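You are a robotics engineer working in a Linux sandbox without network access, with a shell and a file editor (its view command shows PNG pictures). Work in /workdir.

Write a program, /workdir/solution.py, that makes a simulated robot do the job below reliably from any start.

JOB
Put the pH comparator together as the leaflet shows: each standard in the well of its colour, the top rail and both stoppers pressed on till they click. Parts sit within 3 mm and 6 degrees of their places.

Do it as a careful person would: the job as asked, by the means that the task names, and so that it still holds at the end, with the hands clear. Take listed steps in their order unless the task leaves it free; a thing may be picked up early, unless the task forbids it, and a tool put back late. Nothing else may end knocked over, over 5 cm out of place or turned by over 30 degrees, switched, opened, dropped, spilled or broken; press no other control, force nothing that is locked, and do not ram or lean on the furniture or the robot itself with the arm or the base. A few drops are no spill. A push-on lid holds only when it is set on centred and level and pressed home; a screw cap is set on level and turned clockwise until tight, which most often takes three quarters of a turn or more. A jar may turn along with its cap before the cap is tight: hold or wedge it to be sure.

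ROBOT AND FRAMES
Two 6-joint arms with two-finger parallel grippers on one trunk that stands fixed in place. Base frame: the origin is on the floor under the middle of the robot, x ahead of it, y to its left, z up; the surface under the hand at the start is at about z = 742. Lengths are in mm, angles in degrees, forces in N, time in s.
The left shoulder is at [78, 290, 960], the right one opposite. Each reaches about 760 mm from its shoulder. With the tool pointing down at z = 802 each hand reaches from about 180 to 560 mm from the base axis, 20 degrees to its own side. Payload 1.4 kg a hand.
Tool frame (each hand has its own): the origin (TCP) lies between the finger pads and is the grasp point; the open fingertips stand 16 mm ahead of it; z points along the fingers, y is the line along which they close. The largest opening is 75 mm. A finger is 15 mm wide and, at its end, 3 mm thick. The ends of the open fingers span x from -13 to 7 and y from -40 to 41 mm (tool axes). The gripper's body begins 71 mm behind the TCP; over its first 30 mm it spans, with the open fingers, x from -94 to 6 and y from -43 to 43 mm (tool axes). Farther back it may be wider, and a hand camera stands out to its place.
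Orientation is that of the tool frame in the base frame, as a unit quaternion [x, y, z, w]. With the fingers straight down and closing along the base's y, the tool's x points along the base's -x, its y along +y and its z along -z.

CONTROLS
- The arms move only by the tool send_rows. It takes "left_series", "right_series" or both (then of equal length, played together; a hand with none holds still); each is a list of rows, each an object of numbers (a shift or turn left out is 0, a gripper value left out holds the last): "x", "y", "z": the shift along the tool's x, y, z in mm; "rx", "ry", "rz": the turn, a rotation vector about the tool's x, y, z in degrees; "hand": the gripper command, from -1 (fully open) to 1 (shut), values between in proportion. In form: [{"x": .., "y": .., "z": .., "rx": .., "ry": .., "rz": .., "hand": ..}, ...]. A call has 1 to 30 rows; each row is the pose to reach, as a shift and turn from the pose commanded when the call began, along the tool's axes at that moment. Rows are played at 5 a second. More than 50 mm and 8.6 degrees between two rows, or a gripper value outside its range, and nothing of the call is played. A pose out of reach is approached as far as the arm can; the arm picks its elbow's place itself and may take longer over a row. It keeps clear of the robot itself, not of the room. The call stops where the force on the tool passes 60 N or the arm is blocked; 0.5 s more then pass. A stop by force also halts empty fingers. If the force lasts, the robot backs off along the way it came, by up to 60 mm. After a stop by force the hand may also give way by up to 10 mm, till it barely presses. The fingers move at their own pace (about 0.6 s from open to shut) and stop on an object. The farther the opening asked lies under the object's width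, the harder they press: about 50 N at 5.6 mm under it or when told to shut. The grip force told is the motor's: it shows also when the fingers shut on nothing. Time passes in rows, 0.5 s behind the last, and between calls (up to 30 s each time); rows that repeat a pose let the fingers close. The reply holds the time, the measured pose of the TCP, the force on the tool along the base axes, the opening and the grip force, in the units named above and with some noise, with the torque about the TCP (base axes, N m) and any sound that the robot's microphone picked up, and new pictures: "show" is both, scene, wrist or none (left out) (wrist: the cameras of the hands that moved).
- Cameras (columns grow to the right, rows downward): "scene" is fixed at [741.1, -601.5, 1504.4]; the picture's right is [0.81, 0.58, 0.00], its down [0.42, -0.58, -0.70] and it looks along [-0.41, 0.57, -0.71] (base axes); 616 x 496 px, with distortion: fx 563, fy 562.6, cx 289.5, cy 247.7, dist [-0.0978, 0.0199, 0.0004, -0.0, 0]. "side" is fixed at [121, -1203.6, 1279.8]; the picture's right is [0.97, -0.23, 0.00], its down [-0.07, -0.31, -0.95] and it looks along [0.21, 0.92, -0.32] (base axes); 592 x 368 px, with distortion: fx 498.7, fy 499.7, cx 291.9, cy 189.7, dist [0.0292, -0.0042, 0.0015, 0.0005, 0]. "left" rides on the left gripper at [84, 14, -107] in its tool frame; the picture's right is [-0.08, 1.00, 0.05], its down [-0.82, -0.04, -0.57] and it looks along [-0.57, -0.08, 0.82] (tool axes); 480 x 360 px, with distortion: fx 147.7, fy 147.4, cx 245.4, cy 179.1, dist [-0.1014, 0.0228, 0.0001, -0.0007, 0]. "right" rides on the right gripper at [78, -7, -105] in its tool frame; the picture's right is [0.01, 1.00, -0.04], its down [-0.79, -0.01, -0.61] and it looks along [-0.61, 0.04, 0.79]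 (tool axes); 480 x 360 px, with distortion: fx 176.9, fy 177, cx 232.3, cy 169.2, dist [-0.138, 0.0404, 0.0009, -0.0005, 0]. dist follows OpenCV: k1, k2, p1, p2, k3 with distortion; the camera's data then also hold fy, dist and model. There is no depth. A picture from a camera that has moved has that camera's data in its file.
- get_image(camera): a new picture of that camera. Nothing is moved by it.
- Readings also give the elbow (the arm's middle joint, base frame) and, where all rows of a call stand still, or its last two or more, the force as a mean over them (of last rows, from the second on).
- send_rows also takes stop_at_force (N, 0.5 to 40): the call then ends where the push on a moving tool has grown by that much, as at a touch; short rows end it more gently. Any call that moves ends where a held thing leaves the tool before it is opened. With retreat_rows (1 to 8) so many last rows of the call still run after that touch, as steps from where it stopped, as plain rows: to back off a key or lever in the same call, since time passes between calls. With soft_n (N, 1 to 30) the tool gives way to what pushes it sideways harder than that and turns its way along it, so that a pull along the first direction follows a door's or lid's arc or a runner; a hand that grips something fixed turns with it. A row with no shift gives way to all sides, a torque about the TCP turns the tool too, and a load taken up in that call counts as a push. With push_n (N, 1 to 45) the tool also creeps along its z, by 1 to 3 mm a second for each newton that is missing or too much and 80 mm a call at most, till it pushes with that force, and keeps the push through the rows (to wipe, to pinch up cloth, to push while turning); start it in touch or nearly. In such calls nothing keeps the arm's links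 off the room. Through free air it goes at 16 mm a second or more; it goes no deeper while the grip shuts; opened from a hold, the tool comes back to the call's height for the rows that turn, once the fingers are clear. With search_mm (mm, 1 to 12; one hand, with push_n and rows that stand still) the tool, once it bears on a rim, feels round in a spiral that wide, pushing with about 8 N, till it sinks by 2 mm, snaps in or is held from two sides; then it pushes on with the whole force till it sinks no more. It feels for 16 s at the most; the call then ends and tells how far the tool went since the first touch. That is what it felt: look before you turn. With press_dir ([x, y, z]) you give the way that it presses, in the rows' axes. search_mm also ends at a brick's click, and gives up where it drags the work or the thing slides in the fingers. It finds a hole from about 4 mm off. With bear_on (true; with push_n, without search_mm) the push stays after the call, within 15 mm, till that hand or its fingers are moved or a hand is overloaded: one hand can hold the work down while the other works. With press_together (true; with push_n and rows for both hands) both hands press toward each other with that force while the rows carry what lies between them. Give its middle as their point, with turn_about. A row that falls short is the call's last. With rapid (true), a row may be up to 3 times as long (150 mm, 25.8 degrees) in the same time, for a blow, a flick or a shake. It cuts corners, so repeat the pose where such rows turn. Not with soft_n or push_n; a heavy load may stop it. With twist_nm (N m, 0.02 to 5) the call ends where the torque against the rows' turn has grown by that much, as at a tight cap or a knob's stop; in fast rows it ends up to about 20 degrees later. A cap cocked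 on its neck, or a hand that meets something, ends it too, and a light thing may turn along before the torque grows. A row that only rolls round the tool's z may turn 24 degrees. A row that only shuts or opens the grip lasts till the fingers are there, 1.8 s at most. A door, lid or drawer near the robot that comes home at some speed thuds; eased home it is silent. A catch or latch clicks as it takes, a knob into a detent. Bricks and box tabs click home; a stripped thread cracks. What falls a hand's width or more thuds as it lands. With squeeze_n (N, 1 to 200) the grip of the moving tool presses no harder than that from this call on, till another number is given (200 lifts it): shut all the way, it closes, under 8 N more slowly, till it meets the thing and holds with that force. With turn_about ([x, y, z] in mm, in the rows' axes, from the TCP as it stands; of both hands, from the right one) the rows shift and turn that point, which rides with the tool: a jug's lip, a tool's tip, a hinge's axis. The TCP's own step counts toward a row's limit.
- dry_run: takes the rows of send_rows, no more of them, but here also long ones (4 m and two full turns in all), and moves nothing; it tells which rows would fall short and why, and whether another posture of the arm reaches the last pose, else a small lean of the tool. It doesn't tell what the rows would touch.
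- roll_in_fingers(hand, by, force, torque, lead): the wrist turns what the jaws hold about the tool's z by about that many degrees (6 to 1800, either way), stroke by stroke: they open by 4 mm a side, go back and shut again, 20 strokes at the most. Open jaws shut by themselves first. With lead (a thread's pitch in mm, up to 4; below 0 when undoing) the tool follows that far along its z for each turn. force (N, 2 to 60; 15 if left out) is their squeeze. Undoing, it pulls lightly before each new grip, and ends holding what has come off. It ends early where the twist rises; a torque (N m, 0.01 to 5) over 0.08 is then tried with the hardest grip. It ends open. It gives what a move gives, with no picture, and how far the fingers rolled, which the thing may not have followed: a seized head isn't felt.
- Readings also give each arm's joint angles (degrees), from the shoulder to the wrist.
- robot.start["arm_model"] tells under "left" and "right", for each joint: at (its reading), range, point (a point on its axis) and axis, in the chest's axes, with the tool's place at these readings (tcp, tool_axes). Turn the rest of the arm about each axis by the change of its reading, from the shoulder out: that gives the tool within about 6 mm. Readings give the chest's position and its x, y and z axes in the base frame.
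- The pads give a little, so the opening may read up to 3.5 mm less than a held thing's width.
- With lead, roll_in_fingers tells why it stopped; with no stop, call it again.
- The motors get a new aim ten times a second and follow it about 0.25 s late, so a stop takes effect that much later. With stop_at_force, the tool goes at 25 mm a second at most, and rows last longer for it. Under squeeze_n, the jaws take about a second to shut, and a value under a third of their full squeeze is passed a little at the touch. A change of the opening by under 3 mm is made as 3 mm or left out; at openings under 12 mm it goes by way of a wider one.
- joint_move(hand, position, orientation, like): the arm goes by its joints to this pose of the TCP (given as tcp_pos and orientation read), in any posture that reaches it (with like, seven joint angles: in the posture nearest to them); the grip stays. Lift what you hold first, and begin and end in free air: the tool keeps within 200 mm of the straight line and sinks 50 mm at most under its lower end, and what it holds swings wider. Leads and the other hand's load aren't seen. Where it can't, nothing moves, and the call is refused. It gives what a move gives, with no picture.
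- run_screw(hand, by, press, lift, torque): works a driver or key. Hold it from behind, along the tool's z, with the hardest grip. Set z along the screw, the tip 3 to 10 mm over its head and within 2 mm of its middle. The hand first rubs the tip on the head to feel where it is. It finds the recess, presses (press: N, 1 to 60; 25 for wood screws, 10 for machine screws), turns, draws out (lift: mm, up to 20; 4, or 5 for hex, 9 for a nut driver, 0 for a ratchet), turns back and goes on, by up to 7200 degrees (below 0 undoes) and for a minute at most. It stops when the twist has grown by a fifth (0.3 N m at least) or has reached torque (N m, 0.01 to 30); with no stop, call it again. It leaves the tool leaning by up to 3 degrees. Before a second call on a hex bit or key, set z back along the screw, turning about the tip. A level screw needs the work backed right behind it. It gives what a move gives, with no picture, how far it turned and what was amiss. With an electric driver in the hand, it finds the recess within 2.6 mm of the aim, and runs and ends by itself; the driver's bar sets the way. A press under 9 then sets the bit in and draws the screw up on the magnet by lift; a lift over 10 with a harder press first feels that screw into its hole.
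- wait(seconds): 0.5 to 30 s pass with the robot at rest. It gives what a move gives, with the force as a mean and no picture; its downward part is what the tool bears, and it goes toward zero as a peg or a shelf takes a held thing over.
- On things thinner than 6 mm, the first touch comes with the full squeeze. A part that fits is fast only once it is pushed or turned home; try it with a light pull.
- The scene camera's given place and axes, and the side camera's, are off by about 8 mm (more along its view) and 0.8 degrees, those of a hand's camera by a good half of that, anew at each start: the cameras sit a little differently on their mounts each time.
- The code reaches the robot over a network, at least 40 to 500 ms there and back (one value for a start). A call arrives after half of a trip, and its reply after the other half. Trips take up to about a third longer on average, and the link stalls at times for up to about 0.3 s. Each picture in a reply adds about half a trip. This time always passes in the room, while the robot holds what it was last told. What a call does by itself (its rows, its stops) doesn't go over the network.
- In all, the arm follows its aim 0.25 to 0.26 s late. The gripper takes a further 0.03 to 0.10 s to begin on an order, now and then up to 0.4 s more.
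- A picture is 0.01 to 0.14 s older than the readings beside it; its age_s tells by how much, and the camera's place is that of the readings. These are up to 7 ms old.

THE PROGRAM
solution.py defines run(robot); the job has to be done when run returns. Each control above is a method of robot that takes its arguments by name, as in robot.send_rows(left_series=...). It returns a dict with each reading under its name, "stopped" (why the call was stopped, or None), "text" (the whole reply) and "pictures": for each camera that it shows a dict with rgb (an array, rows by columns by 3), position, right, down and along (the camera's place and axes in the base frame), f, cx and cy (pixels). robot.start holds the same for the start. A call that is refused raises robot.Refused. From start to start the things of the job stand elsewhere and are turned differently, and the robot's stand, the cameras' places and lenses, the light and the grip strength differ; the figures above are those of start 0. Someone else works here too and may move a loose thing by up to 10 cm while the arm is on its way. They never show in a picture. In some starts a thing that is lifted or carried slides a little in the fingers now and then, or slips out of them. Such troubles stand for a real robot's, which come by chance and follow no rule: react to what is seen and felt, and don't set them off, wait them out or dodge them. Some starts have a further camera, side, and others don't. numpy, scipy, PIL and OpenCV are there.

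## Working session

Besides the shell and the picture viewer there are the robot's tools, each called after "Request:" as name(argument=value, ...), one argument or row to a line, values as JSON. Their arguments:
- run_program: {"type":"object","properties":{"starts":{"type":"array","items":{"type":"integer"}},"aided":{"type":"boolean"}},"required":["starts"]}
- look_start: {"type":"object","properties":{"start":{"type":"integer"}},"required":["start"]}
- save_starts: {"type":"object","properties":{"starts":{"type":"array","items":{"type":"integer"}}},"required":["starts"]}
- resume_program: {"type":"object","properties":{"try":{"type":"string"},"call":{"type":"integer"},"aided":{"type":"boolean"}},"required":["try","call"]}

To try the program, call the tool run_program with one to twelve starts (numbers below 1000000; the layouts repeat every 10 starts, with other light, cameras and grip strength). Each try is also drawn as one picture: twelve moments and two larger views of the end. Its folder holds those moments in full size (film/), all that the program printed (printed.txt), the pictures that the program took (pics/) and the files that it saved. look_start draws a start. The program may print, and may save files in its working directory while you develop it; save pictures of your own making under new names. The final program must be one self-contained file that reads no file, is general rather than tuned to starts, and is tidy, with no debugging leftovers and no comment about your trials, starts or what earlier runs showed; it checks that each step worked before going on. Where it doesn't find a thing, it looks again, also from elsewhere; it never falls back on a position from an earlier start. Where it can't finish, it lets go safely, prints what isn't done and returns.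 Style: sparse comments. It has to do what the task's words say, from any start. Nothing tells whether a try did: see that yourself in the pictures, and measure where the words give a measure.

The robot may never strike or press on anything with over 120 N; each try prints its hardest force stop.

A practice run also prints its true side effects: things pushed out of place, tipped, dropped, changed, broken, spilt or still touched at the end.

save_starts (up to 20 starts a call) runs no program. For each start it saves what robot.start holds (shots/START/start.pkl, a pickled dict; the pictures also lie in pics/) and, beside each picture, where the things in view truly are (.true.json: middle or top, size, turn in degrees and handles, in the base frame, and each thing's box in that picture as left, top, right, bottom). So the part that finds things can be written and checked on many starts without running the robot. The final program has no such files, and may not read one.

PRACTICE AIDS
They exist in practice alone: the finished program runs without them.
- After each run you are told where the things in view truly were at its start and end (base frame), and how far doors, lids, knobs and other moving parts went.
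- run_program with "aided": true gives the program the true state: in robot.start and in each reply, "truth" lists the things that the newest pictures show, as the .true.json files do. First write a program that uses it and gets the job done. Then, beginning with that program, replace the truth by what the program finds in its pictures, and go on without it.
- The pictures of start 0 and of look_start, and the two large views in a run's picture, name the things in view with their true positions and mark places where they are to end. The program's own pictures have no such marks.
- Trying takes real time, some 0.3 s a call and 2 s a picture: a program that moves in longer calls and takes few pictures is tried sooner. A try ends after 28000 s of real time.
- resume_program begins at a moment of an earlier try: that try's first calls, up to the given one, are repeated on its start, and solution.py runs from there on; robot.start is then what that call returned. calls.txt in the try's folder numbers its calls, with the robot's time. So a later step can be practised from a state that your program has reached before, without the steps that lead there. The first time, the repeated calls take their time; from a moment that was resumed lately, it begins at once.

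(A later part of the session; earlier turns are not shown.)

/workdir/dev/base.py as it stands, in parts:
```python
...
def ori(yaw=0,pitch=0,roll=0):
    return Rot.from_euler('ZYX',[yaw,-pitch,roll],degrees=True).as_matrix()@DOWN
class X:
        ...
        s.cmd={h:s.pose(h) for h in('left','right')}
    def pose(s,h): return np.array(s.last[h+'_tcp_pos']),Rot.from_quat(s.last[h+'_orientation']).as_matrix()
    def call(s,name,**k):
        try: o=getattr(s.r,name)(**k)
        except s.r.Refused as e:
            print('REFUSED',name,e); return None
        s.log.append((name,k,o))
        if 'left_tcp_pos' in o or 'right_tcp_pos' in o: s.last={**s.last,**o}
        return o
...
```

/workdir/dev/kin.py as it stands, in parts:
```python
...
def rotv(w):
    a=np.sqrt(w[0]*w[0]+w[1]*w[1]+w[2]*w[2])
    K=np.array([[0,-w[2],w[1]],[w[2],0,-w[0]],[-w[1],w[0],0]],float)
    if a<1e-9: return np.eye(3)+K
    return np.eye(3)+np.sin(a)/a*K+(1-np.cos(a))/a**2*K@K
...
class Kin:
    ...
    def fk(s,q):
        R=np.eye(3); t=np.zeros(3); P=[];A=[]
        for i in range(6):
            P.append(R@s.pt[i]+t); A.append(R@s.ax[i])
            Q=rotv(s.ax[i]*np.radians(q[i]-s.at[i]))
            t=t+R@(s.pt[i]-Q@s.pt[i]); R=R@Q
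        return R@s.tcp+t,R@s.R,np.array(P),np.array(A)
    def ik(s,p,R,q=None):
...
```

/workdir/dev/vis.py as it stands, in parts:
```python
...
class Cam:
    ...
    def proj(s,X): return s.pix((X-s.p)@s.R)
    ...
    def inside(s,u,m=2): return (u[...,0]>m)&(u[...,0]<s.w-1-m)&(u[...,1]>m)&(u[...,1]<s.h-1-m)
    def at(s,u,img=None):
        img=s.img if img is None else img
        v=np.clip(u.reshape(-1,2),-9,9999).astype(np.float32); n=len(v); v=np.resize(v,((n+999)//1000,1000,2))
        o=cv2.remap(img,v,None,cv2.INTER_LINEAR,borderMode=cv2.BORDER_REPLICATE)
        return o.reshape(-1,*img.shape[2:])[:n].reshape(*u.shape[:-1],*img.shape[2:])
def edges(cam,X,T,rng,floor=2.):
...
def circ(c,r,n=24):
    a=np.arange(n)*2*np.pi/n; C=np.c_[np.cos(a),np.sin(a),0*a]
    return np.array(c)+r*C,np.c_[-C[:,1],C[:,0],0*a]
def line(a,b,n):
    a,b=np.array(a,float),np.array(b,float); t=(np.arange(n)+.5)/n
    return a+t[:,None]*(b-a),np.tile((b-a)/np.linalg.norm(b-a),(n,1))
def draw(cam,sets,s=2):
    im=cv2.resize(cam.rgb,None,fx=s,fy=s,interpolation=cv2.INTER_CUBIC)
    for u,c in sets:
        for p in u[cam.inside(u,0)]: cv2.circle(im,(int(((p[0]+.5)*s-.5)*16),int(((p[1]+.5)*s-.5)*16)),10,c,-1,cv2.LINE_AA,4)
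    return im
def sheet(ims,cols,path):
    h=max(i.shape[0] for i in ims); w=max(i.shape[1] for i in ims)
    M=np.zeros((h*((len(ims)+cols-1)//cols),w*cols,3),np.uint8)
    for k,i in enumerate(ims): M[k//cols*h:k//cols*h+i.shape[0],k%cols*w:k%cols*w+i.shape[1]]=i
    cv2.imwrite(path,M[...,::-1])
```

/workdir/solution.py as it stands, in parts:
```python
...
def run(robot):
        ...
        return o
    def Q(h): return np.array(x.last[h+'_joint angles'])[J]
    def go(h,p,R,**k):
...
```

```bash
cd /workdir; cat > dev/blk.py <<'E'
from vis import *
import pickle
HUES=np.radians([280,225,185,120,50,25,0])
def hue_maps(img):
    a=img[...,0]-(img[...,1]+img[...,2])/2; b=.866*(img[...,1]-img[...,2])
    return [np.maximum(0,a*np.cos(h)+b*np.sin(h)-1.3*np.abs(b*np.cos(h)-a*np.sin(h))).astype(np.float32) for h in HUES]
def find_rings(cam,c,half,z,yaws,pitches):
    st=1.5; g=np.arange(-half,half,st); X=np.stack(np.broadcast_arrays(c[0]+g[:,None],c[1]+g[None],z),-1)
    u=cam.proj(X); top=cam.at(u)*cam.inside(u)[...,None]
    k=np.arange(-12,13)*st; r=np.hypot(k[:,None],k); a=np.exp(-.5*((r-9.5)/2.5)**2); b=((r<4)*2.+((r>14)&(r<18)))
    ker=(a/a.sum()-b/b.sum()).astype(np.float32)
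    resp=[cv2.filter2D(m,-1,ker) for m in hue_maps(top)]
    soft=[np.pad(np.sqrt(np.maximum(cv2.dilate(m,np.ones((3,3))),0)),90) for m in resp]; n=len(g); best=(-1,)
    for y in np.radians(yaws):
        for p in pitches:
            off=np.round(np.arange(-3,4)[:,None]*p/st*[-np.sin(y),np.cos(y)]).astype(int)
            S=sum(m[90+o[0]:90+o[0]+n,90+o[1]:90+o[1]+n] for m,o in zip(soft,off))
            if S.max()>best[0]: best=(S.max(),np.array(np.unravel_index(S.argmax(),S.shape))+off)
    out={}
    for i,(a,b) in enumerate(best[1]):
        if min(a,b)<4 or max(a,b)>n-5: continue
        w=resp[i][a-3:a+4,b-3:b+4]; j=np.unravel_index(w.argmax(),w.shape)
        if w.max()>4: out[i]=u[a-3+j[0],b-3+j[1]]
    return out
FING=np.array([[16,-2,6,2.5],[5,-10,6,4.5],[-6,-18,6,7],[-35,-39,7,16],[-53,-55,7,23],[-60,-90,7,24],[-71,-90,7,24]])
def hand_mask(cam,p,R,gap,grow=9):
    m=np.zeros((cam.h,cam.w),np.uint8)
    def fill(P): cv2.fillConvexPoly(m,cv2.convexHull(cam.proj(p+np.array(P)@R.T).round().astype(np.int32)),1)
    for sg in(-1,1):
        for a,b in zip(FING,FING[1:]): fill([(x,sg*(gap/2+t),r[0]) for r in(a,b) for x in r[1:3] for t in(0,r[3])])
    fill([(x,y,z) for x in(-90,8) for y in np.linspace(-47,47,5) for z in(-66,-101)])
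    fill([(x,y,z) for x in(-70,-15) for y in(-30,30) for z in(-100,-130,-150)])
    return cv2.dilate(m,np.ones((2*grow+1,2*grow+1),np.uint8))
def hit_box(o,X,lo,hi):
    d=o-X; d=np.where(np.abs(d)<1e-9,1e-9,d); a=(np.array(lo)-X)/d; b=(np.array(hi)-X)/d
    return np.maximum(np.minimum(a,b).max(1),0)<np.minimum(np.maximum(a,b).min(1),1)
def hit_cyl(o,X,c,r,z0,z1):
    d=o-X; dz=np.where(np.abs(d[:,2])<1e-9,1e-9,d[:,2]); a=(z0-X[:,2])/dz; b=(z1-X[:,2])/dz
    lo=np.maximum(np.minimum(a,b),0); hi=np.minimum(np.maximum(a,b),1); e=X[:,:2]-c
    t=np.clip(-(e*d[:,:2]).sum(1)/((d[:,:2]**2).sum(1)+1e-9),lo,hi)
    return (lo<hi)&(np.linalg.norm(e+t[:,None]*d[:,:2],axis=1)<r)
G0=dict(ri=7.4,ro=11,z2=26,zr=26.3,z1=21,xb=26,xs=-17.2,xf=-58.5,L=125,post=115.3,pr=8,ph=4,pz=66.5,wx=-40.5,wx0=-40.5,w0=-67.5,w1=15.2,w2=75,r0=14,r1=10,s0=15,s1=19,sl=101,t0=-16.5,t1=-11.5,tl=105,tz=26.3,bx0=-194,bx1=112,by=351)
def block_edges(g,o):
    g=type('G',(),g); E=[]
    def add(n,e): E.append((*e,[n]*len(e[0])))
    for i in range(-3,4): add('ri',circ((0,30*i,g.zr),g.ri,12)); add('ro',circ((0,30*i,g.zr),g.ro,16))
    for x,z in((g.xb,g.z2),(g.xs,g.z2),(g.xf,g.z1),(g.xf,0),(g.xb,0)): add('long%d'%z,line((x,-g.L,z),(x,g.L,z),30))
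    for sg in(-1,1):
        for a,b,z in((g.xs,g.xb,g.z2),(g.xf,g.xs,g.z1),(g.xf,g.xb,0)): add('side',line((a,sg*g.L,z),(b,sg*g.L,z),8))
        c=np.array([0,sg*g.post,0]); add('pr',circ(c+[0,0,g.pz],g.pr,14)); add('ph',circ(c+[0,0,g.pz],g.ph,8))
        d=o[:2]-c[:2]; a=np.arctan2(d[1],d[0]); b=np.arccos(min(1,g.pr/np.linalg.norm(d)))
        for t in(a+b,a-b):
            e=c+g.pr*np.array([np.cos(t),np.sin(t),0]); add('ps',line(e+[0,0,g.z2],e+[0,0,g.pz],8))
        add('tl',line((g.t0,sg*g.tl,g.tz),(g.t1,sg*g.tl,g.tz),1)); add('sl',line((g.s0,sg*g.sl,g.z2),(g.s1,sg*g.sl,g.z2),1))
        add('by',line((g.bx0,sg*g.by,0),(g.bx1,sg*g.by,0),25))
    for x in(g.s0,g.s1): add('slot',line((x,-99,g.z2),(x,99,g.z2),20))
    for x in(g.t0,g.t1): add('strip',line((x,-99,g.tz),(x,99,g.tz),20))
    for x in(g.bx0,g.bx1): add('bx',line((x,-350,0),(x,350,0),50))
    for x,y,r in((g.wx0,g.w0,g.r0),(g.wx,g.w1,g.r1),(g.wx,g.w2,g.r1)): add('well',circ((x,y,g.z1),r,16))
    return [np.concatenate(e) for e in zip(*E)]
def block_hides(g,o,X):
    g=type('G',(),g)
    h=hit_box(o,X,(g.xf+.3,-g.L+.3,-1),(g.xb-.3,g.L-.3,g.z1-.3))|hit_box(o,X,(g.xs+.3,-g.L+.3,0),(g.xb-.3,g.L-.3,min(g.z2,g.zr,g.tz)-.3))
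    for sg in(-1,1): h|=hit_cyl(o,X,(0,sg*g.post),g.pr-.3,0,g.pz-.3)
    return h
def lsq(f,x,n=2,h=1e-3):
    x=np.array(x,float)
    for i in range(n):
        r=f(x); Jm=np.array([(f(x+h*e)-r)/h for e in np.eye(len(x))]).T; H=Jm.T@Jm
        x=x-np.linalg.solve(H,Jm.T@r)
    return x,H
def frames(path):
    L=pickle.load(open(path,'rb')); last={}; out=[]; qc={}
    for i,(n,k,o) in enumerate(L):
        last={**last,**o}
        if n=='cmd': qc[k['h']]=k['q']
        for h,p in (o.get('pictures') or {}).items():
            if h in('left','right'):
                c=Cam(p); c.hand=h; c.i=i; c.tp=np.array(last[h+'_tcp_pos']); c.tR=Rot.from_quat(last[h+'_orientation']).as_matrix(); c.q=np.array(last[h+'_joint angles'])[J]; c.gap=last[h+'_finger_gap']; c.qc=qc.get(h,c.q)
                c.mask=hand_mask(c,c.tp,c.tR,c.gap); out.append(c)
    return L,out
def setp(c,v): c.p=c.p0+v[:3]; c.R=rotv(np.radians(v[3:6]))@c.R0
def match(c,g,o,B,s,rng):
    e=B.T@(c.p-o)/s; X,T,N=block_edges(g,e); W=o+s*X@B.T
    u,n,w=edges(c,W,T@B.T,rng); w=w*~block_hides(g,e,X)*(c.at(u,c.mask)==0)
    r=((c.proj(W)-u)*n).sum(1); w=np.sqrt(w/(1+(r/(.22*rng))**2))
    return W,u,n,w,e,N
def track(c,g,o,B,s,yaw):
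    R=find_rings(c,o,170,o[2]+26*s,yaw+np.arange(-12,13,2),30*s*np.arange(.85,1.16,.03))
    if len(R)<4: return False
    P=o+s*np.array([(0,30*(i-3),26.3) for i in R])@B.T; U=np.array(list(R.values()))
    def f(v): setp(c,v); return np.r_[(c.proj(P)-U).ravel(),v/[6,6,6,4,4,4]]
    v,_=lsq(f,np.zeros(6),4); setp(c,v)
    for rng in(6,5,4,3,3,2,2,2):
        W,u,n,w,e,N=match(c,g,o,B,s,rng)
        def f(v): setp(c,v); return np.r_[((c.proj(W)-u)*n).sum(1)*w,v/[10,10,10,5,5,5]]
        v,H=lsq(f,v,1); setp(c,v)
    c.v=v; c.H=H; c.fit=(w>.7).sum(); return True
E
cat > t.py <<'E'
import sys; sys.path.insert(0,'dev')
from blk import *
np.set_printoptions(suppress=True,precision=1,linewidth=160)
L,F=frames('runs/004_start0/log.pkl')
B=rotv([0,0,np.radians(6)]); o=np.array([472,-25,750])+B@[17,0,0]; s=1.05; g=dict(G0)
F=[c for c in F if track(c,g,o,B,s,6) and c.fit>150 and c.p[2]<1000]
for c in F: print(c.i,c.hand[0],c.v,c.fit)
keys=list(g); ng=len(keys)
for it in range(10):
    H=np.eye(ng)*.05; b=np.zeros(ng); gv=np.array([g[k] for k in keys]); back=[]
    for c in F:
        W,u,n,w,e,N=match(c,g,o,B,s,3 if it<4 else 2)
        def f(x): setp(c,x[ng:]); return ((c.proj(o+s*block_edges(dict(zip(keys,x)),e)[0]@B.T)-u)*n).sum(1)*w
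        x=np.r_[gv,c.v]; r=f(x); Jm=np.array([(f(x+1e-3*e_)-r)/1e-3 for e_ in np.eye(len(x))]).T
        A=Jm.T@Jm; y=Jm.T@r; Ci=np.linalg.inv(A[ng:,ng:]); H+=A[:ng,:ng]-A[:ng,ng:]@Ci@A[ng:,:ng]; b+=y[:ng]-A[:ng,ng:]@Ci@y[ng:]; back.append((Ci,y[ng:],A[ng:,:ng]))
    d=-np.linalg.solve(H,b); g=dict(zip(keys,gv+d))
    for c,(Ci,y,A) in zip(F,back): c.v=c.v-Ci@(y+A@d); setp(c,c.v)
print({k:round(float(v),2) for k,v in g.items()})
ims=[]
for c in F:
    W,u,n,w,e,N=match(c,g,o,B,s,2); r=((c.proj(W)-u)*n).sum(1); c.fit=(w>.7).sum()
    c.im=draw(c,[(c.proj(W)[w>.7],(0,255,0)),(c.proj(W)[(w<=.7)&(w>0)],(255,0,0))])[:400]
print([(int(c.fit)) for c in F])
sheet([c.im for c in sorted(F,key=lambda c:c.p[2])[1:5]],2,'v/a.png')
pickle.dump((g,F),open('fit0.pkl','wb'))
E
time python t.py
```

```text
5 r [ 3.9 -4.8  1.  -4.8 -0.2  3.6] 250
8 r [ 3.8 -5.4  0.8 -4.8 -0.2  3.6] 250
11 r [ 3.6 -5.5  0.6 -4.7 -0.3  3.7] 247
16 r [ 2.4 -4.4  0.9 -4.9 -0.3  3.9] 254
21 r [ 2.  -3.3  1.3 -5.  -0.3  3.8] 247
40 r [ 2.6 -2.6  1.7 -5.1 -0.3  3.5] 282
61 r [ 3.8 -5.2  0.6 -4.8 -0.2  3.6] 241
64 r [ 2.9 -3.   1.3 -5.3 -0.1  2.5] 364
67 r [ 0.7 -1.2  0.8 -5.4  0.3  2.3] 220
70 r [ 1.8 -1.6  0.3 -5.2  0.4  2.9] 275
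73 r [ 2.7 -2.1  1.2 -4.5 -0.1  4.3] 315
76 r [ 6.   0.8  5.2 -5.   0.7  3.2] 307
79 r [ 6.3 -1.2  3.2 -3.5  1.8  4.1] 235
85 r [ 5.7 -3.4  4.6 -3.6  1.8  4. ] 185
88 r [ 4.6 -4.   1.8 -4.2 -0.1  4.3] 186
91 r [12.7  3.7 10.7 -4.3 -0.4  3.8] 294
94 r [11.  12.6  7.3 -4.4  0.2  4.5] 152
97 r [-0.1 -2.  -1.5 -4.2  0.4  4.6] 333
100 r [-5.9  2.9 -6.3 -4.1  0.9  4.6] 228
106 r [  6.6 -14.9  -7.   -4.8  -2.    2. ] 159
123 l [ 6.3  6.1  3.8  0.  -3.3 -2.3] 225
126 l [ 9.3  1.3  2.9 -1.9 -3.  -2.2] 189
129 l [ 4.7  9.4  1.6  2.7 -3.3 -3.2] 240
132 l [ 6.3  2.8  4.4 -0.3 -3.2 -2.3] 255
135 l [ 6.5  2.6  4.7 -0.3 -3.3 -2.4] 262
138 l [ 6.5  2.5  4.5 -0.3 -3.3 -2.4] 268
142 l [ 6.4  2.4  4.6 -0.3 -3.3 -2.4] 266
145 l [ 6.3  2.4  4.6 -0.3 -3.3 -2.4] 265
148 l [ 6.6  2.6  4.5 -0.3 -3.3 -2.5] 261
151 l [ 6.5  2.6  4.8 -0.3 -3.3 -2.4] 265
159 l [-1.1  4.8  7.2 -0.6  0.6 -4.5] 189
162 l [ 2.7  8.9  5.4 -0.1  0.6 -4.7] 202
165 l [ 0.2 10.3  5.7  1.6  1.1 -4.5] 267
168 l [ 4.3 10.7  4.2  1.8  0.2 -4.3] 231
171 l [11.9  2.9  2.5 -0.2  0.9 -4.3] 183
{'ri': 6.92, 'ro': 11.1, 'z2': 25.41, 'zr': 26.05, 'z1': 19.95, 'xb': 27.08, 'xs': -17.69, 'xf': -58.84, 'L': 126.2, 'post': 116.27, 'pr': 8.09, 'ph': 4.14, 'pz': 66.42, 'wx': -40.31, 'wx0': -40.36, 'w0': -67.48, 'w1': 14.95, 'w2': 74.82, 'r0': 13.42, 'r1': 9.52, 's0': 13.18, 's1': 17.76, 'sl': 102.12, 't0': -17.94, 't1': -10.6, 'tl': 105.58, 'tz': 25.96, 'bx0': -193.67, 'bx1': 112.31, 'by': 353.86}
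[368, 369, 353, 346, 355, 415, 370, 495, 226, 315, 422, 449, 344, 243, 274, 429, 229, 451, 282, 297, 365, 281, 333, 347, 342, 353, 352, 347, 350, 352, 274, 313, 437, 387, 288]
real	0m16.991s
user	0m29.826s
sys	0m0.551s
```

View /workdir/v/a.png

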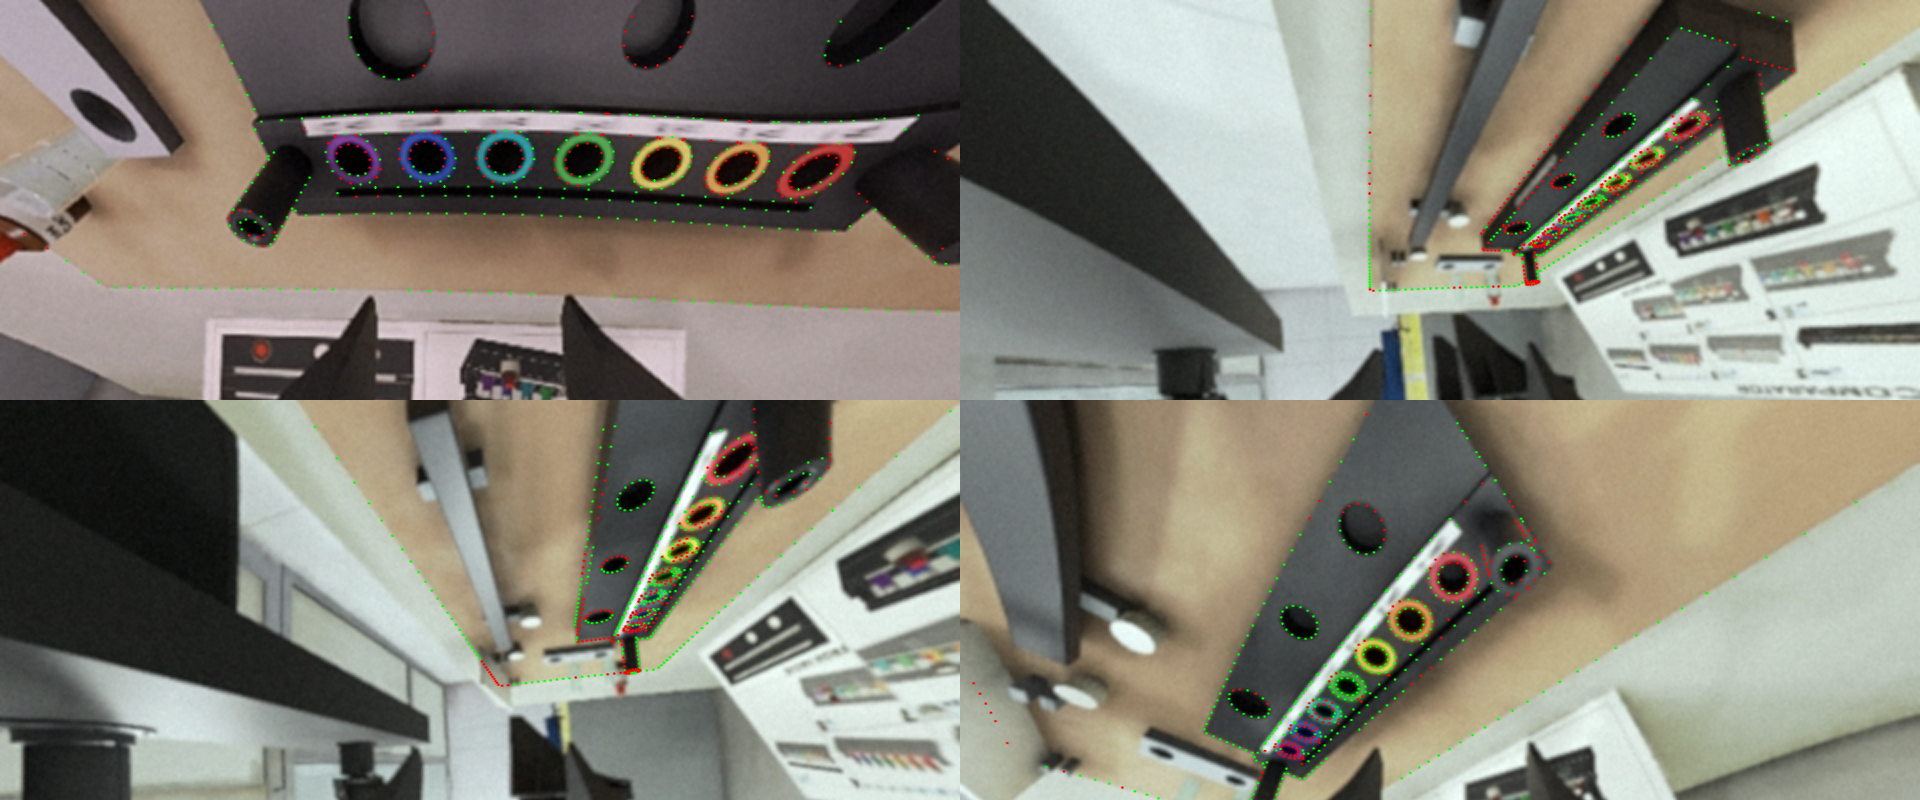

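```bash
cd /workdir; cat > t2.py <<'E'
import sys; sys.path.insert(0,'dev')
from blk import *
from scipy.optimize import least_squares
np.set_printoptions(suppress=True,precision=2,linewidth=160)
g,F=pickle.load(open('fit0.pkl','rb')); st=pickle.load(open('shots/0/start.pkl','rb'))
B=rotv([0,0,np.radians(6)]); o=np.array([472,-25,750])+B@[17,0,0]
def grav(K,q):
    p,R,P,A=K.fk(q)
    M=[(1,1.3,(P[1]+P[2])/2),(2,1.0,(P[2]+P[3])/2),(3,.45,P[4]),(4,.4,P[5]),(5,.6,p+R@[-44,0,-100])]
    return np.array([sum(np.cross(c-P[i],[0,0,-9.81e-3*m])@A[i] for j,m,c in M if j>=i) for i in range(6)])
for h in('right','left'):
  K=Kin(st['arm_model'][h],np.array(st['chest position']))
  C=[c for c in F if c.hand==h]
  for c in C:
    c.qq=K.ik(c.tp,c.tR,c.q)[0]; c.tau=grav(K,c.qq); c.mp=c.tR.T@(c.p0-c.tp); c.mR=c.tR.T@c.R0
  for use in((1,0,0,0),(1,1,0,0),(1,1,1,0),(1,1,0,1),(1,1,1,1)):
    def res(x):
        r=[]
        for c in C:
            q=c.qq+x[:6]+use[1]*x[6:12]*c.tau+use[2]*x[12:18]*np.tanh(c.tau/.05)+use[3]*x[31:37]*np.tanh((c.qc-c.q)/.2)
            p,R,_,_=K.fk(q); cp=p+R@(c.mp+x[18:21]); cR=R@rotv(np.radians(x[21:24]))@c.mR
            Q=rotv(np.radians(x[27:30])); cp=o+Q@(cp-o)*(1+x[30])+x[24:27]; cR=Q@cR
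            r.append(np.r_[cp-c.p,3*Rot.from_matrix(cR@c.R.T).as_rotvec(degrees=True)])
        return np.r_[np.concatenate(r),.3*x/np.r_[[3]*6,[1]*6,[1]*6,[4]*3,[.5]*3,[1]*3,.05,.05,.4,.02,[1]*6]]
    s=least_squares(res,np.zeros(37),loss='soft_l1'); x=s.x; r=s.fun[:-37].reshape(-1,6)
    print(h,use,'rms',r.std(0))
    if use[1]: print('  off',x[:6],'comp',x[6:12],'play',x[12:18],'dir',x[31:],'\n  cam',x[18:24],'base',x[24:30],x[30].round(4))
E
python t2.py
```

```text
right (1, 0, 0, 0) rms [0.62 0.93 0.66 0.56 0.48 0.47]
right (1, 1, 0, 0) rms [0.64 0.82 0.58 0.51 0.46 0.47]
  off [ 1.68 -0.01  0.41  2.35  4.   -2.72] comp [-0.    0.03 -0.18  0.62 -1.44  0.  ] play [-0.  0.  0.  0.  0.  0.] dir [0. 0. 0. 0. 0. 0.] 
  cam [ 0.12 -0.8   1.17 -0.09 -0.25  0.38] base [10.7   2.58 -0.79  0.11 -0.    0.05] 0.0113
right (1, 1, 1, 0) rms [0.64 0.83 0.58 0.48 0.49 0.47]
  off [ 1.68  0.01  0.38  2.54  3.99 -2.7 ] comp [ 0.    0.03 -0.19  0.63 -0.52  0.  ] play [ 0.    0.    0.04 -0.19 -0.15  0.08] dir [0. 0. 0. 0. 0. 0.] 
  cam [ 0.13 -0.83  1.19 -0.1  -0.23  0.36] base [10.61  2.56 -0.83  0.1   0.    0.06] 0.0114
right (1, 1, 0, 1) rms [0.32 0.54 0.35 0.39 0.35 0.25]
  off [ 1.57 -0.35 -0.08  2.35  4.05 -2.41] comp [-0.    0.06 -0.09  0.68 -0.97  0.  ] play [-0. -0. -0.  0.  0.  0.] dir [-0.16 -0.08  0.02 -0.05 -0.08 -0.09] 
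  cam [-0.05 -1.3   0.84 -0.14 -0.23 -0.16] base [10.92  2.77 -1.72  0.09 -0.04 -0.06] 0.0143
right (1, 1, 1, 1) rms [0.32 0.55 0.35 0.38 0.37 0.25]
  off [ 1.57 -0.32 -0.07  2.02  4.04 -2.4 ] comp [ 0.    0.06 -0.09  0.68 -0.46  0.  ] play [ 0.   -0.04 -0.01  0.34 -0.08  0.04] dir [-0.16 -0.08  0.02 -0.05 -0.07 -0.09] 
  cam [-0.03 -1.31  0.86 -0.14 -0.22 -0.16] base [10.87  2.76 -1.75  0.09 -0.03 -0.06] 0.0144
left (1, 0, 0, 0) rms [0.5  0.74 0.93 0.43 0.39 0.47]
left (1, 1, 0, 0) rms [0.23 0.47 0.7  0.32 0.61 0.5 ]
  off [-0.62 -1.71  1.77  0.09 -0.88 -4.69] comp [-0.    0.11 -0.17  1.07  0.99  0.  ] play [-0. -0.  0.  0.  0. -0.] dir [0. 0. 0. 0. 0. 0.] 
  cam [ 2.09 -1.88 -3.08 -0.12 -0.32  0.57] base [ 3.64 -2.29  0.33  0.19 -0.05  0.06] 0.0034
left (1, 1, 1, 0) rms [0.23 0.47 0.69 0.33 0.62 0.49]
  off [-0.62 -1.55  1.62  0.17 -0.88 -4.68] comp [ 0.    0.11 -0.17  1.07  1.09  0.  ] play [-0.   -0.17  0.18 -0.09 -0.04  0.01] dir [0. 0. 0. 0. 0. 0.] 
  cam [ 2.1  -1.87 -3.07 -0.12 -0.31  0.57] base [ 3.65 -2.29  0.35  0.19 -0.05  0.05] 0.0034
left (1, 1, 0, 1) rms [0.25 0.39 0.61 0.26 0.41 0.28]
  off [-0.45 -1.03  1.44  0.29 -0.83 -4.87] comp [ 0.    0.07 -0.17  0.75  0.61  0.  ] play [-0.  0. -0. -0.  0.  0.] dir [-0.17 -0.02  0.07 -0.01 -0.19 -0.2 ] 
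  cam [ 1.36 -1.89 -3.98 -0.24 -0.33  0.52] base [ 3.58 -2.4  -1.01  0.12 -0.07  0.16] 0.0097
left (1, 1, 1, 1) rms [0.25 0.39 0.61 0.27 0.41 0.28]
  off [-0.46 -0.92  1.3   0.25 -0.82 -4.87] comp [ 0.    0.07 -0.17  0.74  0.56  0.  ] play [ 0.   -0.1   0.14  0.05  0.02  0.01] dir [-0.17 -0.02  0.07 -0.01 -0.19 -0.2 ] 
  cam [ 1.36 -1.89 -3.98 -0.24 -0.33  0.52] base [ 3.58 -2.41 -1.01  0.12 -0.07  0.16] 0.0097
```

```bash
cd /workdir; cat dev/kin.py dev/base.py - > solution.py <<'E'
def run(robot):
    x=X(robot); st=robot.start; rs=np.random.RandomState(0)
    K=Kin(st['arm_model']['right'],np.array(st['chest position']))
    p,R=np.array([490.,-80,880]),ori(6,20)
    x.call('joint_move',hand='left',position=[250,450,960],orientation=[0,1,0,0])
    x.call('joint_move',hand='right',position=list(p),orientation=list(Rot.from_matrix(R).as_quat()))
    q0,_=K.ik(p,R); cur=[q0]; D=[]
    def play(qs,tag):
        p0,R0,_,_=K.fk(cur[0]); rows=[]
        for q in qs:
            p,R,_,_=K.fk(q); rows.append(dict(zip(('x','y','z','rx','ry','rz'),map(float,np.r_[R0.T@(p-p0),Rot.from_matrix(R0.T@R).as_rotvec(degrees=True)]))))
        o=x.call('send_rows',right_series=rows)
        if o: cur[0]=qs[-1]; D.append((tag,np.array(qs),{k:v for k,v in o.items() if k!='text'}))
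    d=np.array([.5,1.6,1.2,.8,.9,.9]); sg=np.array([1,1,-1,1,1,1])
    for n,b in((1,1),(3,1),(8,1),(3,.5),(8,.5),(3,2)):
        for i in range(8):
            t=q0+rs.uniform(-.2,.2,6); back=t-sg*(d+b); e=t+sg*d*.8
            play([(cur[0]+back)/2,back],'back'); s0=back+sg*d*1.6
            play([s0]+[s0+(e-s0)*(k+1)/n for k in range(n)]+[e],f'ramp{n}_{b}')
    for n,amp in((8,1.8),(16,1.8),(24,1.8),(16,2.4)):
        for i in range(8):
            t=q0+rs.uniform(-.3,.3,6)
            play([t]+[t+sg*d*(-1)**k*a for k,a in enumerate(np.linspace(amp,.6,n))]+[t],f'dith{n}_{amp}')
    for k in range(60): play([q0+sg*.06*k],'slow')
    for k in range(90): play([q0+sg*(3.6-.07*k)],'slow')
    for i in range(3): 
        o=x.call('wait',seconds=3); print(o['right_tcp_pos'],o['right_joint angles'])
    for a in (.8,1,1.2,1.4,1.6,1.9):
        for s in(1,1,1,-1,-1,-1):
            q=np.array(x.last['right_joint angles'])[J]
            play([q,q+s*sg*d*a,q],f'kick{a}')
    pickle.dump(D,open('D.pkl','wb'))
E
```

```text
(no output)
```

Request:
run_program(
  starts=[0],
)

```text
start 0: the program ran to its end; ended at 544 s after 319 calls; force stops 0; side effects: none; picture: runs/005_start0/film.png
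truly, at the start (base frame, mm): green standard middle [468.0, 286.0, 780.0], turned -167.0 degrees; purple standard middle [301.0, 206.0, 780.0], turned 159.0 degrees; orange standard middle [352.0, 274.0, 780.0], turned -172.0 degrees; blue standard middle [295.0, 268.0, 780.0], turned -149.0 degrees; red standard middle [417.0, 218.0, 780.0], turned 113.0 degrees; teal standard middle [407.0, 254.0, 780.0], turned 72.0 degrees; yellow standard middle [359.0, 212.0, 780.0], turned 149.0 degrees; opal screen middle [332.0, -287.0, 779.0], turned -81.0 degrees; comparator cell middle [510.0, -260.0, 775.0], turned -117.0 degrees; comparator cell middle [464.0, -303.0, 775.0], turned -138.0 degrees; indicator bottle middle [545.0, -316.0, 778.0], turned 158.0 degrees; top rail middle [342.0, -24.0, 764.0], turned -86.0 degrees; cell stopper middle [365.0, -193.0, 760.0], turned -65.0 degrees; cell stopper middle [382.0, -99.0, 760.0], turned 8.0 degrees; brown work board middle [446.0, -28.0, 755.0], turned -84.0 degrees; comparator block middle [472.0, -25.0, 785.0], turned -84.0 degrees
truly, at the end (base frame, mm): green standard middle [468.0, 286.0, 780.0], turned -167.0 degrees; purple standard middle [301.0, 206.0, 780.0], turned 159.0 degrees; orange standard middle [352.0, 274.0, 780.0], turned -172.0 degrees; blue standard middle [295.0, 268.0, 780.0], turned -149.0 degrees; red standard middle [417.0, 218.0, 780.0], turned 113.0 degrees; teal standard middle [407.0, 254.0, 780.0], turned 72.0 degrees; yellow standard middle [359.0, 212.0, 780.0], turned 149.0 degrees; opal screen middle [332.0, -287.0, 779.0], turned -81.0 degrees; comparator cell middle [510.0, -260.0, 775.0], turned -117.0 degrees; comparator cell middle [464.0, -303.0, 775.0], turned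 -138.0 degrees; indicator bottle middle [545.0, -316.0, 778.0], turned 158.0 degrees; top rail middle [342.0, -24.0, 764.0], turned -86.0 degrees; cell stopper middle [365.0, -193.0, 760.0], turned -65.0 degrees; cell stopper middle [382.0, -99.0, 760.0], turned 8.0 degrees; comparator block middle [472.0, -25.0, 785.0], turned -84.0 degrees; brown work board middle [446.0, -28.0, 755.0], turned -84.0 degrees
[499.2, -93.8, 882.1] [25.4, 41.2, 0.0, 70.6, 48.5, 95.5, 18.4]
[499.2, -93.8, 882.1] [25.4, 41.2, 0.0, 70.6, 48.5, 95.5, 18.4]
[499.2, -93.8, 882.1] [25.4, 41.2, 0.0, 70.6, 48.5, 95.5, 18.4]
```

```bash
cd /workdir; cat > t3.py <<'E'
import sys; sys.path.insert(0,'dev')
from blk import *
import matplotlib; matplotlib.use('Agg'); import matplotlib.pyplot as plt
E
python -c "import matplotlib" ; python -c "import numba"; python -c "import mujoco";  pip list 2>/dev/null | head -40; which gcc g++ cc
cat > t3.py <<'E'
import sys; sys.path.insert(0,'dev')
from blk import *
np.set_printoptions(suppress=True,precision=2,linewidth=200)
D=pickle.load(open('runs/005_start0/D.pkl','rb')); st=pickle.load(open('shots/0/start.pkl','rb'))
K=Kin(st['arm_model']['right'],np.array(st['chest position']))
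def Q(o):
    q0=np.array(o['right_joint angles'])[J]
    def f(q):
        p,R,P,A=K.fk(q); return np.r_[(q-q0)/.03,(p-o['right_tcp_pos'])/.06,(P[2]-o['right_elbow'])/.1]
    return lsq(f,q0,1)[0]
E={};prev=None
for tag,qs,o in D:
    q=Q(o)
    E.setdefault(tag,[]).append(np.r_[qs[-1]-q,K.fk(qs[-1])[0]-o['right_tcp_pos']] if tag[:4] in('ramp','dith') else np.r_[q-prev,qs[-1]-q] if prev is not None else np.zeros(12)); prev=q
for t,e in E.items():
    e=np.array(e)
    if t[:4] in('ramp','dith'): print(t,e.mean(0)[:6],e.std(0))
    if t[:4]=='kick': print(t); print(e[[1,2,4,5],:6])
e=np.array(E['slow'])
for j in range(6):
    print(j,'step',*(e[20:60,j]*100).round().astype(int)); print(j,'err ',*(e[20:60,6+j]*100).round().astype(int))
E
python t3.py
```

```text
ramp1_1 [ 0.44  1.6  -1.39  0.94  1.01  0.78] [0.04 0.15 0.28 0.2  0.07 0.12 0.41 0.61 0.67]
ramp3_1 [ 0.44  1.54 -1.36  0.9   0.95  0.76] [0.08 0.08 0.19 0.16 0.09 0.09 0.39 0.52 0.38]
ramp8_1 [ 0.55  1.6  -1.44  0.85  1.06  0.9 ] [0.06 0.13 0.19 0.19 0.15 0.1  0.36 0.1  0.47]
ramp3_0.5 [ 0.52  1.38 -1.2   0.71  1.09  0.83] [0.09 0.08 0.21 0.13 0.15 0.15 0.37 0.71 0.88]
ramp8_0.5 [ 0.46  1.39 -1.19  0.63  1.06  0.7 ] [0.03 0.08 0.17 0.17 0.14 0.15 0.3  0.43 0.82]
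ramp3_2 [ 0.46  1.46 -1.27  0.74  1.09  0.75] [0.08 0.11 0.19 0.22 0.13 0.04 0.48 0.46 0.48]
dith8_1.8 [ 0.02 -0.17 -0.03 -0.14  0.03 -0.16] [0.08 0.18 0.21 0.12 0.16 0.12 0.62 0.78 1.29]
dith16_1.8 [ 0.01 -0.41 -0.12 -0.03 -0.02 -0.19] [0.07 0.1  0.08 0.08 0.05 0.08 0.33 0.63 1.01]
dith24_1.8 [-0.01 -0.6  -0.18  0.02 -0.13 -0.15] [0.09 0.21 0.12 0.06 0.09 0.1  0.75 0.61 2.1 ]
dith16_2.4 [-0.06 -0.55 -0.39  0.06 -0.07 -0.15] [0.07 0.09 0.19 0.11 0.07 0.05 0.32 0.78 1.11]
kick0.8
[[-0.02 -0.02 -1.26  0.97  0.01 -0.  ]
 [ 0.03 -0.05 -1.72  1.19  0.08  0.01]
 [-0.06 -0.01 -0.92  0.73  0.04 -0.21]
 [-0.   -0.04 -0.99  0.78 -0.03 -0.1 ]]
kick1
[[ 0.04  0.3  -2.45  1.5   0.03 -0.01]
 [-0.04  0.24 -2.23  1.42 -0.02  0.  ]
 [-0.12 -0.1  -1.82  1.06  0.06 -0.11]
 [-0.1  -0.07 -1.83  1.06 -0.06 -0.08]]
kick1.2
[[-0.02  1.35 -4.35  2.05 -0.03  0.  ]
 [ 0.    1.62 -4.89  2.4   0.   -0.  ]
 [-0.22  2.31 -7.52  3.68  0.03 -0.21]
 [-0.11  2.07 -6.46  3.13  0.08 -0.1 ]]
kick1.4
[[-0.04  0.09  0.66  0.06 -0.1   0.  ]
 [ 0.04  0.71 -1.71  0.73  0.02 -0.01]
 [-0.21  0.06 -0.4   0.34 -0.32 -0.3 ]
 [-0.31  0.26 -1.47  0.6  -0.42 -0.29]]
kick1.6
[[ 0.07  2.17 -1.65  1.5   0.02 -0.  ]
 [-0.04  0.35  1.03 -0.4   0.02  0.1 ]
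 [-0.12 -0.03  1.67 -0.2  -0.22 -0.2 ]
 [-0.1   0.06  0.7   0.16 -0.2  -0.2 ]]
kick1.9
[[-0.02  0.29 -0.16  0.26 -0.08  0.02]
 [ 0.02  0.56  2.63 -0.34  0.1  -0.02]
 [-0.21 -0.06  1.93 -0.25 -0.2  -0.5 ]
 [-0.14  0.09  0.16 -0.15 -0.07 -0.4 ]]
0 step -1 0 9 2 0 22 0 0 22 0 9 7 1 0 0 14 -4 0 39 1 4 1 3 0 0 18 0 0 1 23 1 0 8 6 0 20 -1 1 4 12
0 err  59 65 62 66 72 56 62 68 52 58 56 55 60 66 72 64 74 80 47 52 54 59 62 68 74 62 68 74 79 62 67 73 71 72 78 64 71 76 78 72
1 step 1 0 -1 0 0 -1 -1 0 3 0 -2 1 0 0 0 -2 7 0 -2 -1 13 0 2 0 0 1 0 0 1 77 0 -2 2 -4 0 17 0 0 -4 1
1 err  49 55 62 68 74 81 88 94 97 103 110 116 121 128 133 141 140 146 154 161 154 160 164 170 176 182 188 194 199 128 133 142 146 156 162 152 158 164 174 179
2 step 1 0 -1 1 0 2 -1 0 -3 0 -22 -49 0 1 -1 3 -8 0 -17 2 -17 2 -5 0 0 -1 0 0 1 -107 0 5 2 6 0 -15 0 0 7 -1
2 err  -82 -88 -93 -100 -106 -114 -119 -125 -128 -134 -118 -76 -81 -88 -93 -102 -100 -106 -96 -103 -92 -100 -101 -107 -113 -118 -124 -130 -137 -36 -41 -52 -60 -72 -78 -69 -75 -81 -94 -99
3 step 0 0 0 1 0 -5 0 0 -1 0 31 40 -1 1 -1 -3 4 0 27 3 4 2 3 0 0 0 0 0 0 77 -1 8 9 -4 0 15 0 0 -7 -3
3 err  14 20 25 30 36 47 52 58 65 71 47 12 19 24 31 40 42 48 27 30 32 37 40 46 52 58 64 70 76 5 12 9 6 17 23 13 19 25 38 47
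4 step 0 0 -3 -2 0 35 0 0 10 0 17 9 -1 0 0 11 -4 0 42 10 7 -1 1 0 0 1 0 0 -1 39 -1 0 -2 5 0 37 -2 2 3 5
4 err  79 85 94 102 108 79 85 91 87 93 82 79 86 92 98 92 103 109 72 69 68 75 79 85 91 96 102 108 115 82 88 94 103 104 110 78 87 90 93 94
5 step 10 0 11 0 0 9 10 0 10 0 11 0 0 0 0 8 11 0 10 0 11 10 0 0 0 10 0 0 10 20 0 10 11 9 0 10 1 -1 0 11
5 err  58 64 59 65 71 67 63 69 65 71 67 72 78 84 90 89 84 90 86 92 87 83 90 96 102 98 104 110 106 92 98 94 89 86 92 88 93 100 106 101Traceback (most recent call last):
  File "<string>", line 1, in <module>
    import matplotlib
ModuleNotFoundError: No module named 'matplotlib'
Traceback (most recent call last):
  File "<string>", line 1, in <module>
    import numba
ModuleNotFoundError: No module named 'numba'
which: no gcc in (/usr/local/sbin:/usr/local/bin:/usr/sbin:/usr/bin:/sbin:/bin)
which: no g++ in (/usr/local/sbin:/usr/local/bin:/usr/sbin:/usr/bin:/sbin:/bin)
which: no cc in (/usr/local/sbin:/usr/local/bin:/usr/sbin:/usr/bin:/sbin:/bin)
```

```bash
cd /workdir; cat >> t3.py <<'E'
print('-----')
print(e[60::6,6:])
for tag,qs,o in D:
    if tag[:4]=='kick': print(tag,Q(o),qs[-1]-Q(o),o['right_wrist_force'],o['stopped'],o['clock'],[k for k in o if k not in st])
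E
python t3.py | sed -n '/-----/,$p' | head -34
```

```text
-----
[[ 0.71  1.82 -1.01  0.49  0.98  0.97]
 [ 0.34  1.41 -0.59  0.02  0.61  0.64]
 [ 0.23  0.95  0.04 -0.59  0.23  0.24]
 [-0.09  0.57  0.46 -0.99 -0.14 -0.09]
 [-0.34  0.17  0.87 -1.38 -0.61 -0.5 ]
 [-0.37 -0.24  1.31 -1.41 -0.83 -0.42]
 [-0.3  -0.68  1.81 -1.68 -0.93 -0.34]
 [-0.16 -1.02  1.65 -1.56 -0.73 -0.37]
 [-0.36 -1.51  2.12 -1.79 -0.99 -0.48]
 [-0.23 -1.89  1.69 -1.56 -0.8  -0.4 ]
 [-0.19 -2.27  2.09 -1.9  -0.7  -0.43]
 [-0.12 -2.26  2.35 -1.85 -0.51 -0.45]
 [-0.05 -2.68  2.79 -2.28 -0.45 -0.47]
 [-0.16 -2.39  2.56 -2.03 -0.71 -0.38]
 [-0.14 -2.5   2.68 -2.28 -0.6  -0.41]]
kick0.8 [25.39 41.29 69.42 49.4  95.58 18.4 ] [ 0.01 -0.09  1.18 -0.9  -0.08 -0.  ] [-2.2, -0.4, -1.4] None 491.3 ["right joints allow a turn about the tool's z of"]
kick0.8 [25.37 41.27 68.16 50.36 95.6  18.4 ] [ 0.03  0.03  1.24 -0.96  0.   -0.  ] [-1.3, 0.1, -0.1] None 492.8 ["right joints allow a turn about the tool's z of"]
kick0.8 [25.4  41.22 66.45 51.56 95.67 18.41] [ 0.    0.08  1.75 -1.16 -0.07 -0.01] [-1.9, 0.0, -0.1] None 494.2 ["right joints allow a turn about the tool's z of"]
kick0.8 [25.3  41.16 65.32 52.43 95.61 18.4 ] [ 0.1   0.04  1.08 -0.83  0.09  0.  ] [-3.7, -1.9, -1.5] None 495.8 ["right joints allow a turn about the tool's z of"]
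kick0.8 [25.24 41.15 64.4  53.17 95.65 18.19] [ 0.06  0.05  0.9  -0.77 -0.05  0.21] [-2.7, -0.6, -1.4] None 497.2 ["right joints allow a turn about the tool's z of"]
kick0.8 [25.24 41.11 63.41 53.95 95.62 18.09] [ 0.06 -0.01  0.99 -0.75 -0.02  0.11] [-3.9, -2.1, -2.2] None 498.7 ["right joints allow a turn about the tool's z of"]
kick1 [25.23 41.5  60.81 55.37 95.68 18.11] [-0.03 -0.4   2.59 -1.47 -0.08 -0.01] [1.9, 1.2, 0.1] None 500.2 ["right joints allow a turn about the tool's z of"]
kick1 [25.27 41.8  58.36 56.87 95.71 18.1 ] [-0.07 -0.3   2.44 -1.47 -0.01  0.  ] [-1.9, 0.3, 0.2] None 501.7 ["right joints allow a turn about the tool's z of"]
kick1 [25.23 42.04 56.13 58.3  95.69 18.1 ] [-0.03 -0.24  2.27 -1.4   0.01 -0.  ] [-2.2, -0.9, -1.0] None 503.2 ["right joints allow a turn about the tool's z of"]
kick1 [25.09 41.95 54.49 59.33 95.56 18.01] [ 0.11  0.05  1.71 -1.03  0.14  0.09] [-4.8, -1.6, -2.0] None 504.7 ["right joints allow a turn about the tool's z of"]
kick1 [24.97 41.85 52.68 60.38 95.61 17.9 ] [ 0.13  0.05  1.82 -1.08 -0.01  0.1 ] [-5.0, -2.5, -1.7] None 506.2 ["right joints allow a turn about the tool's z of"]
kick1 [24.86 41.78 50.85 61.44 95.55 17.82] [ 0.14  0.02  1.85 -1.04  0.05  0.08] [-4.7, -2.4, -2.3] None 507.7 ["right joints allow a turn about the tool's z of"]
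kick1.2 [24.9  43.   46.9  63.46 95.7  17.8 ] [-0.   -1.3   4.   -1.96 -0.1  -0.  ] [3.4, 1.7, 1.8] None 509.2 ["right joints allow a turn about the tool's z of"]
kick1.2 [24.88 44.36 42.55 65.51 95.67 17.81] [ 0.02 -1.36  4.35 -2.01  0.03 -0.01] [2.1, 0.8, 0.4] None 510.7 ["right joints allow a turn about the tool's z of"]
kick1.2 [24.89 45.98 37.66 67.91 95.67 17.81] [ 0.01 -1.58  4.94 -2.41  0.03 -0.01] [2.2, 1.6, 2.5] None 512.2 ["right joints allow a turn about the tool's z of"]
kick1.2 [24.7  47.03 32.73 70.4  95.57 17.61] [ 0.2  -1.03  4.97 -2.5   0.13  0.19] [-6.0, -2.9, -2.9] None 513.7 ["right joints allow a turn about the tool's z of"]
kick1.2 [24.48 49.33 25.21 74.08 95.6  17.4 ] [ 0.22 -2.33  7.59 -3.68 -0.    0.2 ] [-4.0, -2.7, -2.4] None 515.1 ["right joints allow a turn about the tool's z of"]
kick1.2 [24.37 51.4  18.75 77.21 95.68 17.3 ] [ 0.13 -2.    6.45 -3.11 -0.08  0.1 ] [-2.7, -0.8, -0.9] None 516.7 ["right joints allow a turn about the tool's z of"]
```

```bash
cd /workdir; sed -n '1,10p' t3.py > t4.py; cat >> t4.py <<'E'
from base import ori
Qs=[Q(o) for _,_,o in D]
for nd,na in((9,9),(1,1),(1,2),(2,2),(9,1)):
    p,R=np.array([490.,-80,880]),ori(6,20); cur=K.ik(p,R)[0]; out=[]
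    for (tag,qs,o),q in zip(D,Qs):
        p0,R0,_,_=K.fk(cur); p1,R1,_,_=K.fk(qs[-1]); cur=qs[-1]
        p=p+R@(R0.T@(p1-p0)).round(nd); R=R@rotv(np.radians(Rot.from_matrix(R0.T@R1).as_rotvec(degrees=True).round(na)))
        out.append(K.ik(p,R,q)[0]-q)
    out=np.array(out); print(nd,na)
    for a,b in((96,104),(120,128),(158,168),(178,188),(248,258),(268,278),(278,284)): print('  ',a,out[a:b].mean(0))
E
python t4.py
```

```text
9 9
   96 [ 0.02 -0.17 -0.03 -0.14  0.03 -0.16]
   120 [-0.06 -0.55 -0.39  0.06 -0.07 -0.15]
   158 [ 0.63  1.35 -0.96  0.32  0.88  0.83]
   178 [ 0.72  1.57 -0.72  0.21  0.94  0.95]
   248 [-0.16 -2.29  2.3  -1.91 -0.58 -0.42]
   268 [-0.16 -2.47  2.66 -2.21 -0.65 -0.44]
   278 [ 0.04  0.02  1.19 -0.89 -0.02  0.05]
1 1
   96 [ 0.1   0.39 -1.12  0.99  0.62  1.28]
   120 [ 0.02 -0.1  -1.24  0.98  0.45  1.14]
   158 [ 1.14  1.48 -1.49  0.95  3.19  2.58]
   178 [ 1.44  1.72 -1.34  0.88  4.25  3.07]
   248 [-0.38 -0.95 -1.24  1.43 -0.01  0.46]
   268 [-0.76 -0.37 -2.39  2.42 -1.13  0.1 ]
   278 [-0.68  2.72 -4.92  4.33 -0.84  0.46]
1 2
   96 [ 0.02 -0.16 -0.13 -0.04 -0.   -0.13]
   120 [-0.05 -0.56 -0.42  0.12 -0.08 -0.1 ]
   158 [ 0.53  1.23 -1.19  0.64  0.95  0.77]
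   178 [ 0.53  1.51 -1.23  0.78  0.99  0.74]
   248 [-0.55 -2.06  0.86 -0.7  -0.75 -0.77]
   268 [-0.56 -2.05  0.76 -0.71 -0.76 -0.83]
   278 [-0.34  0.61 -1.02  0.74 -0.1  -0.33]
2 2
   96 [ 0.01 -0.15 -0.07 -0.11 -0.01 -0.13]
   120 [-0.07 -0.51 -0.46  0.11 -0.09 -0.12]
   158 [ 0.67  1.38 -1.01  0.33  0.99  0.9 ]
   178 [ 0.76  1.64 -0.84  0.3   1.04  0.96]
   248 [-0.17 -2.23  2.22 -1.85 -0.62 -0.41]
   268 [-0.15 -2.38  2.52 -2.1  -0.62 -0.44]
   278 [ 0.06  0.1   1.04 -0.78  0.04  0.05]
9 1
   96 [ 0.09  0.38 -1.04  0.92  0.62  1.27]
   120 [ 0.   -0.07 -1.26  0.97  0.45  1.12]
   158 [ 1.26  1.6  -1.27  0.63  3.23  2.7 ]
   178 [ 1.65  1.86 -0.95  0.41  4.3   3.28]
   248 [-0.02 -1.14  0.16  0.27  0.11  0.81]
   268 [-0.36 -0.76 -0.54  0.99 -1.    0.47]
   278 [-0.29  2.13 -2.7   2.73 -0.72  0.84]
```

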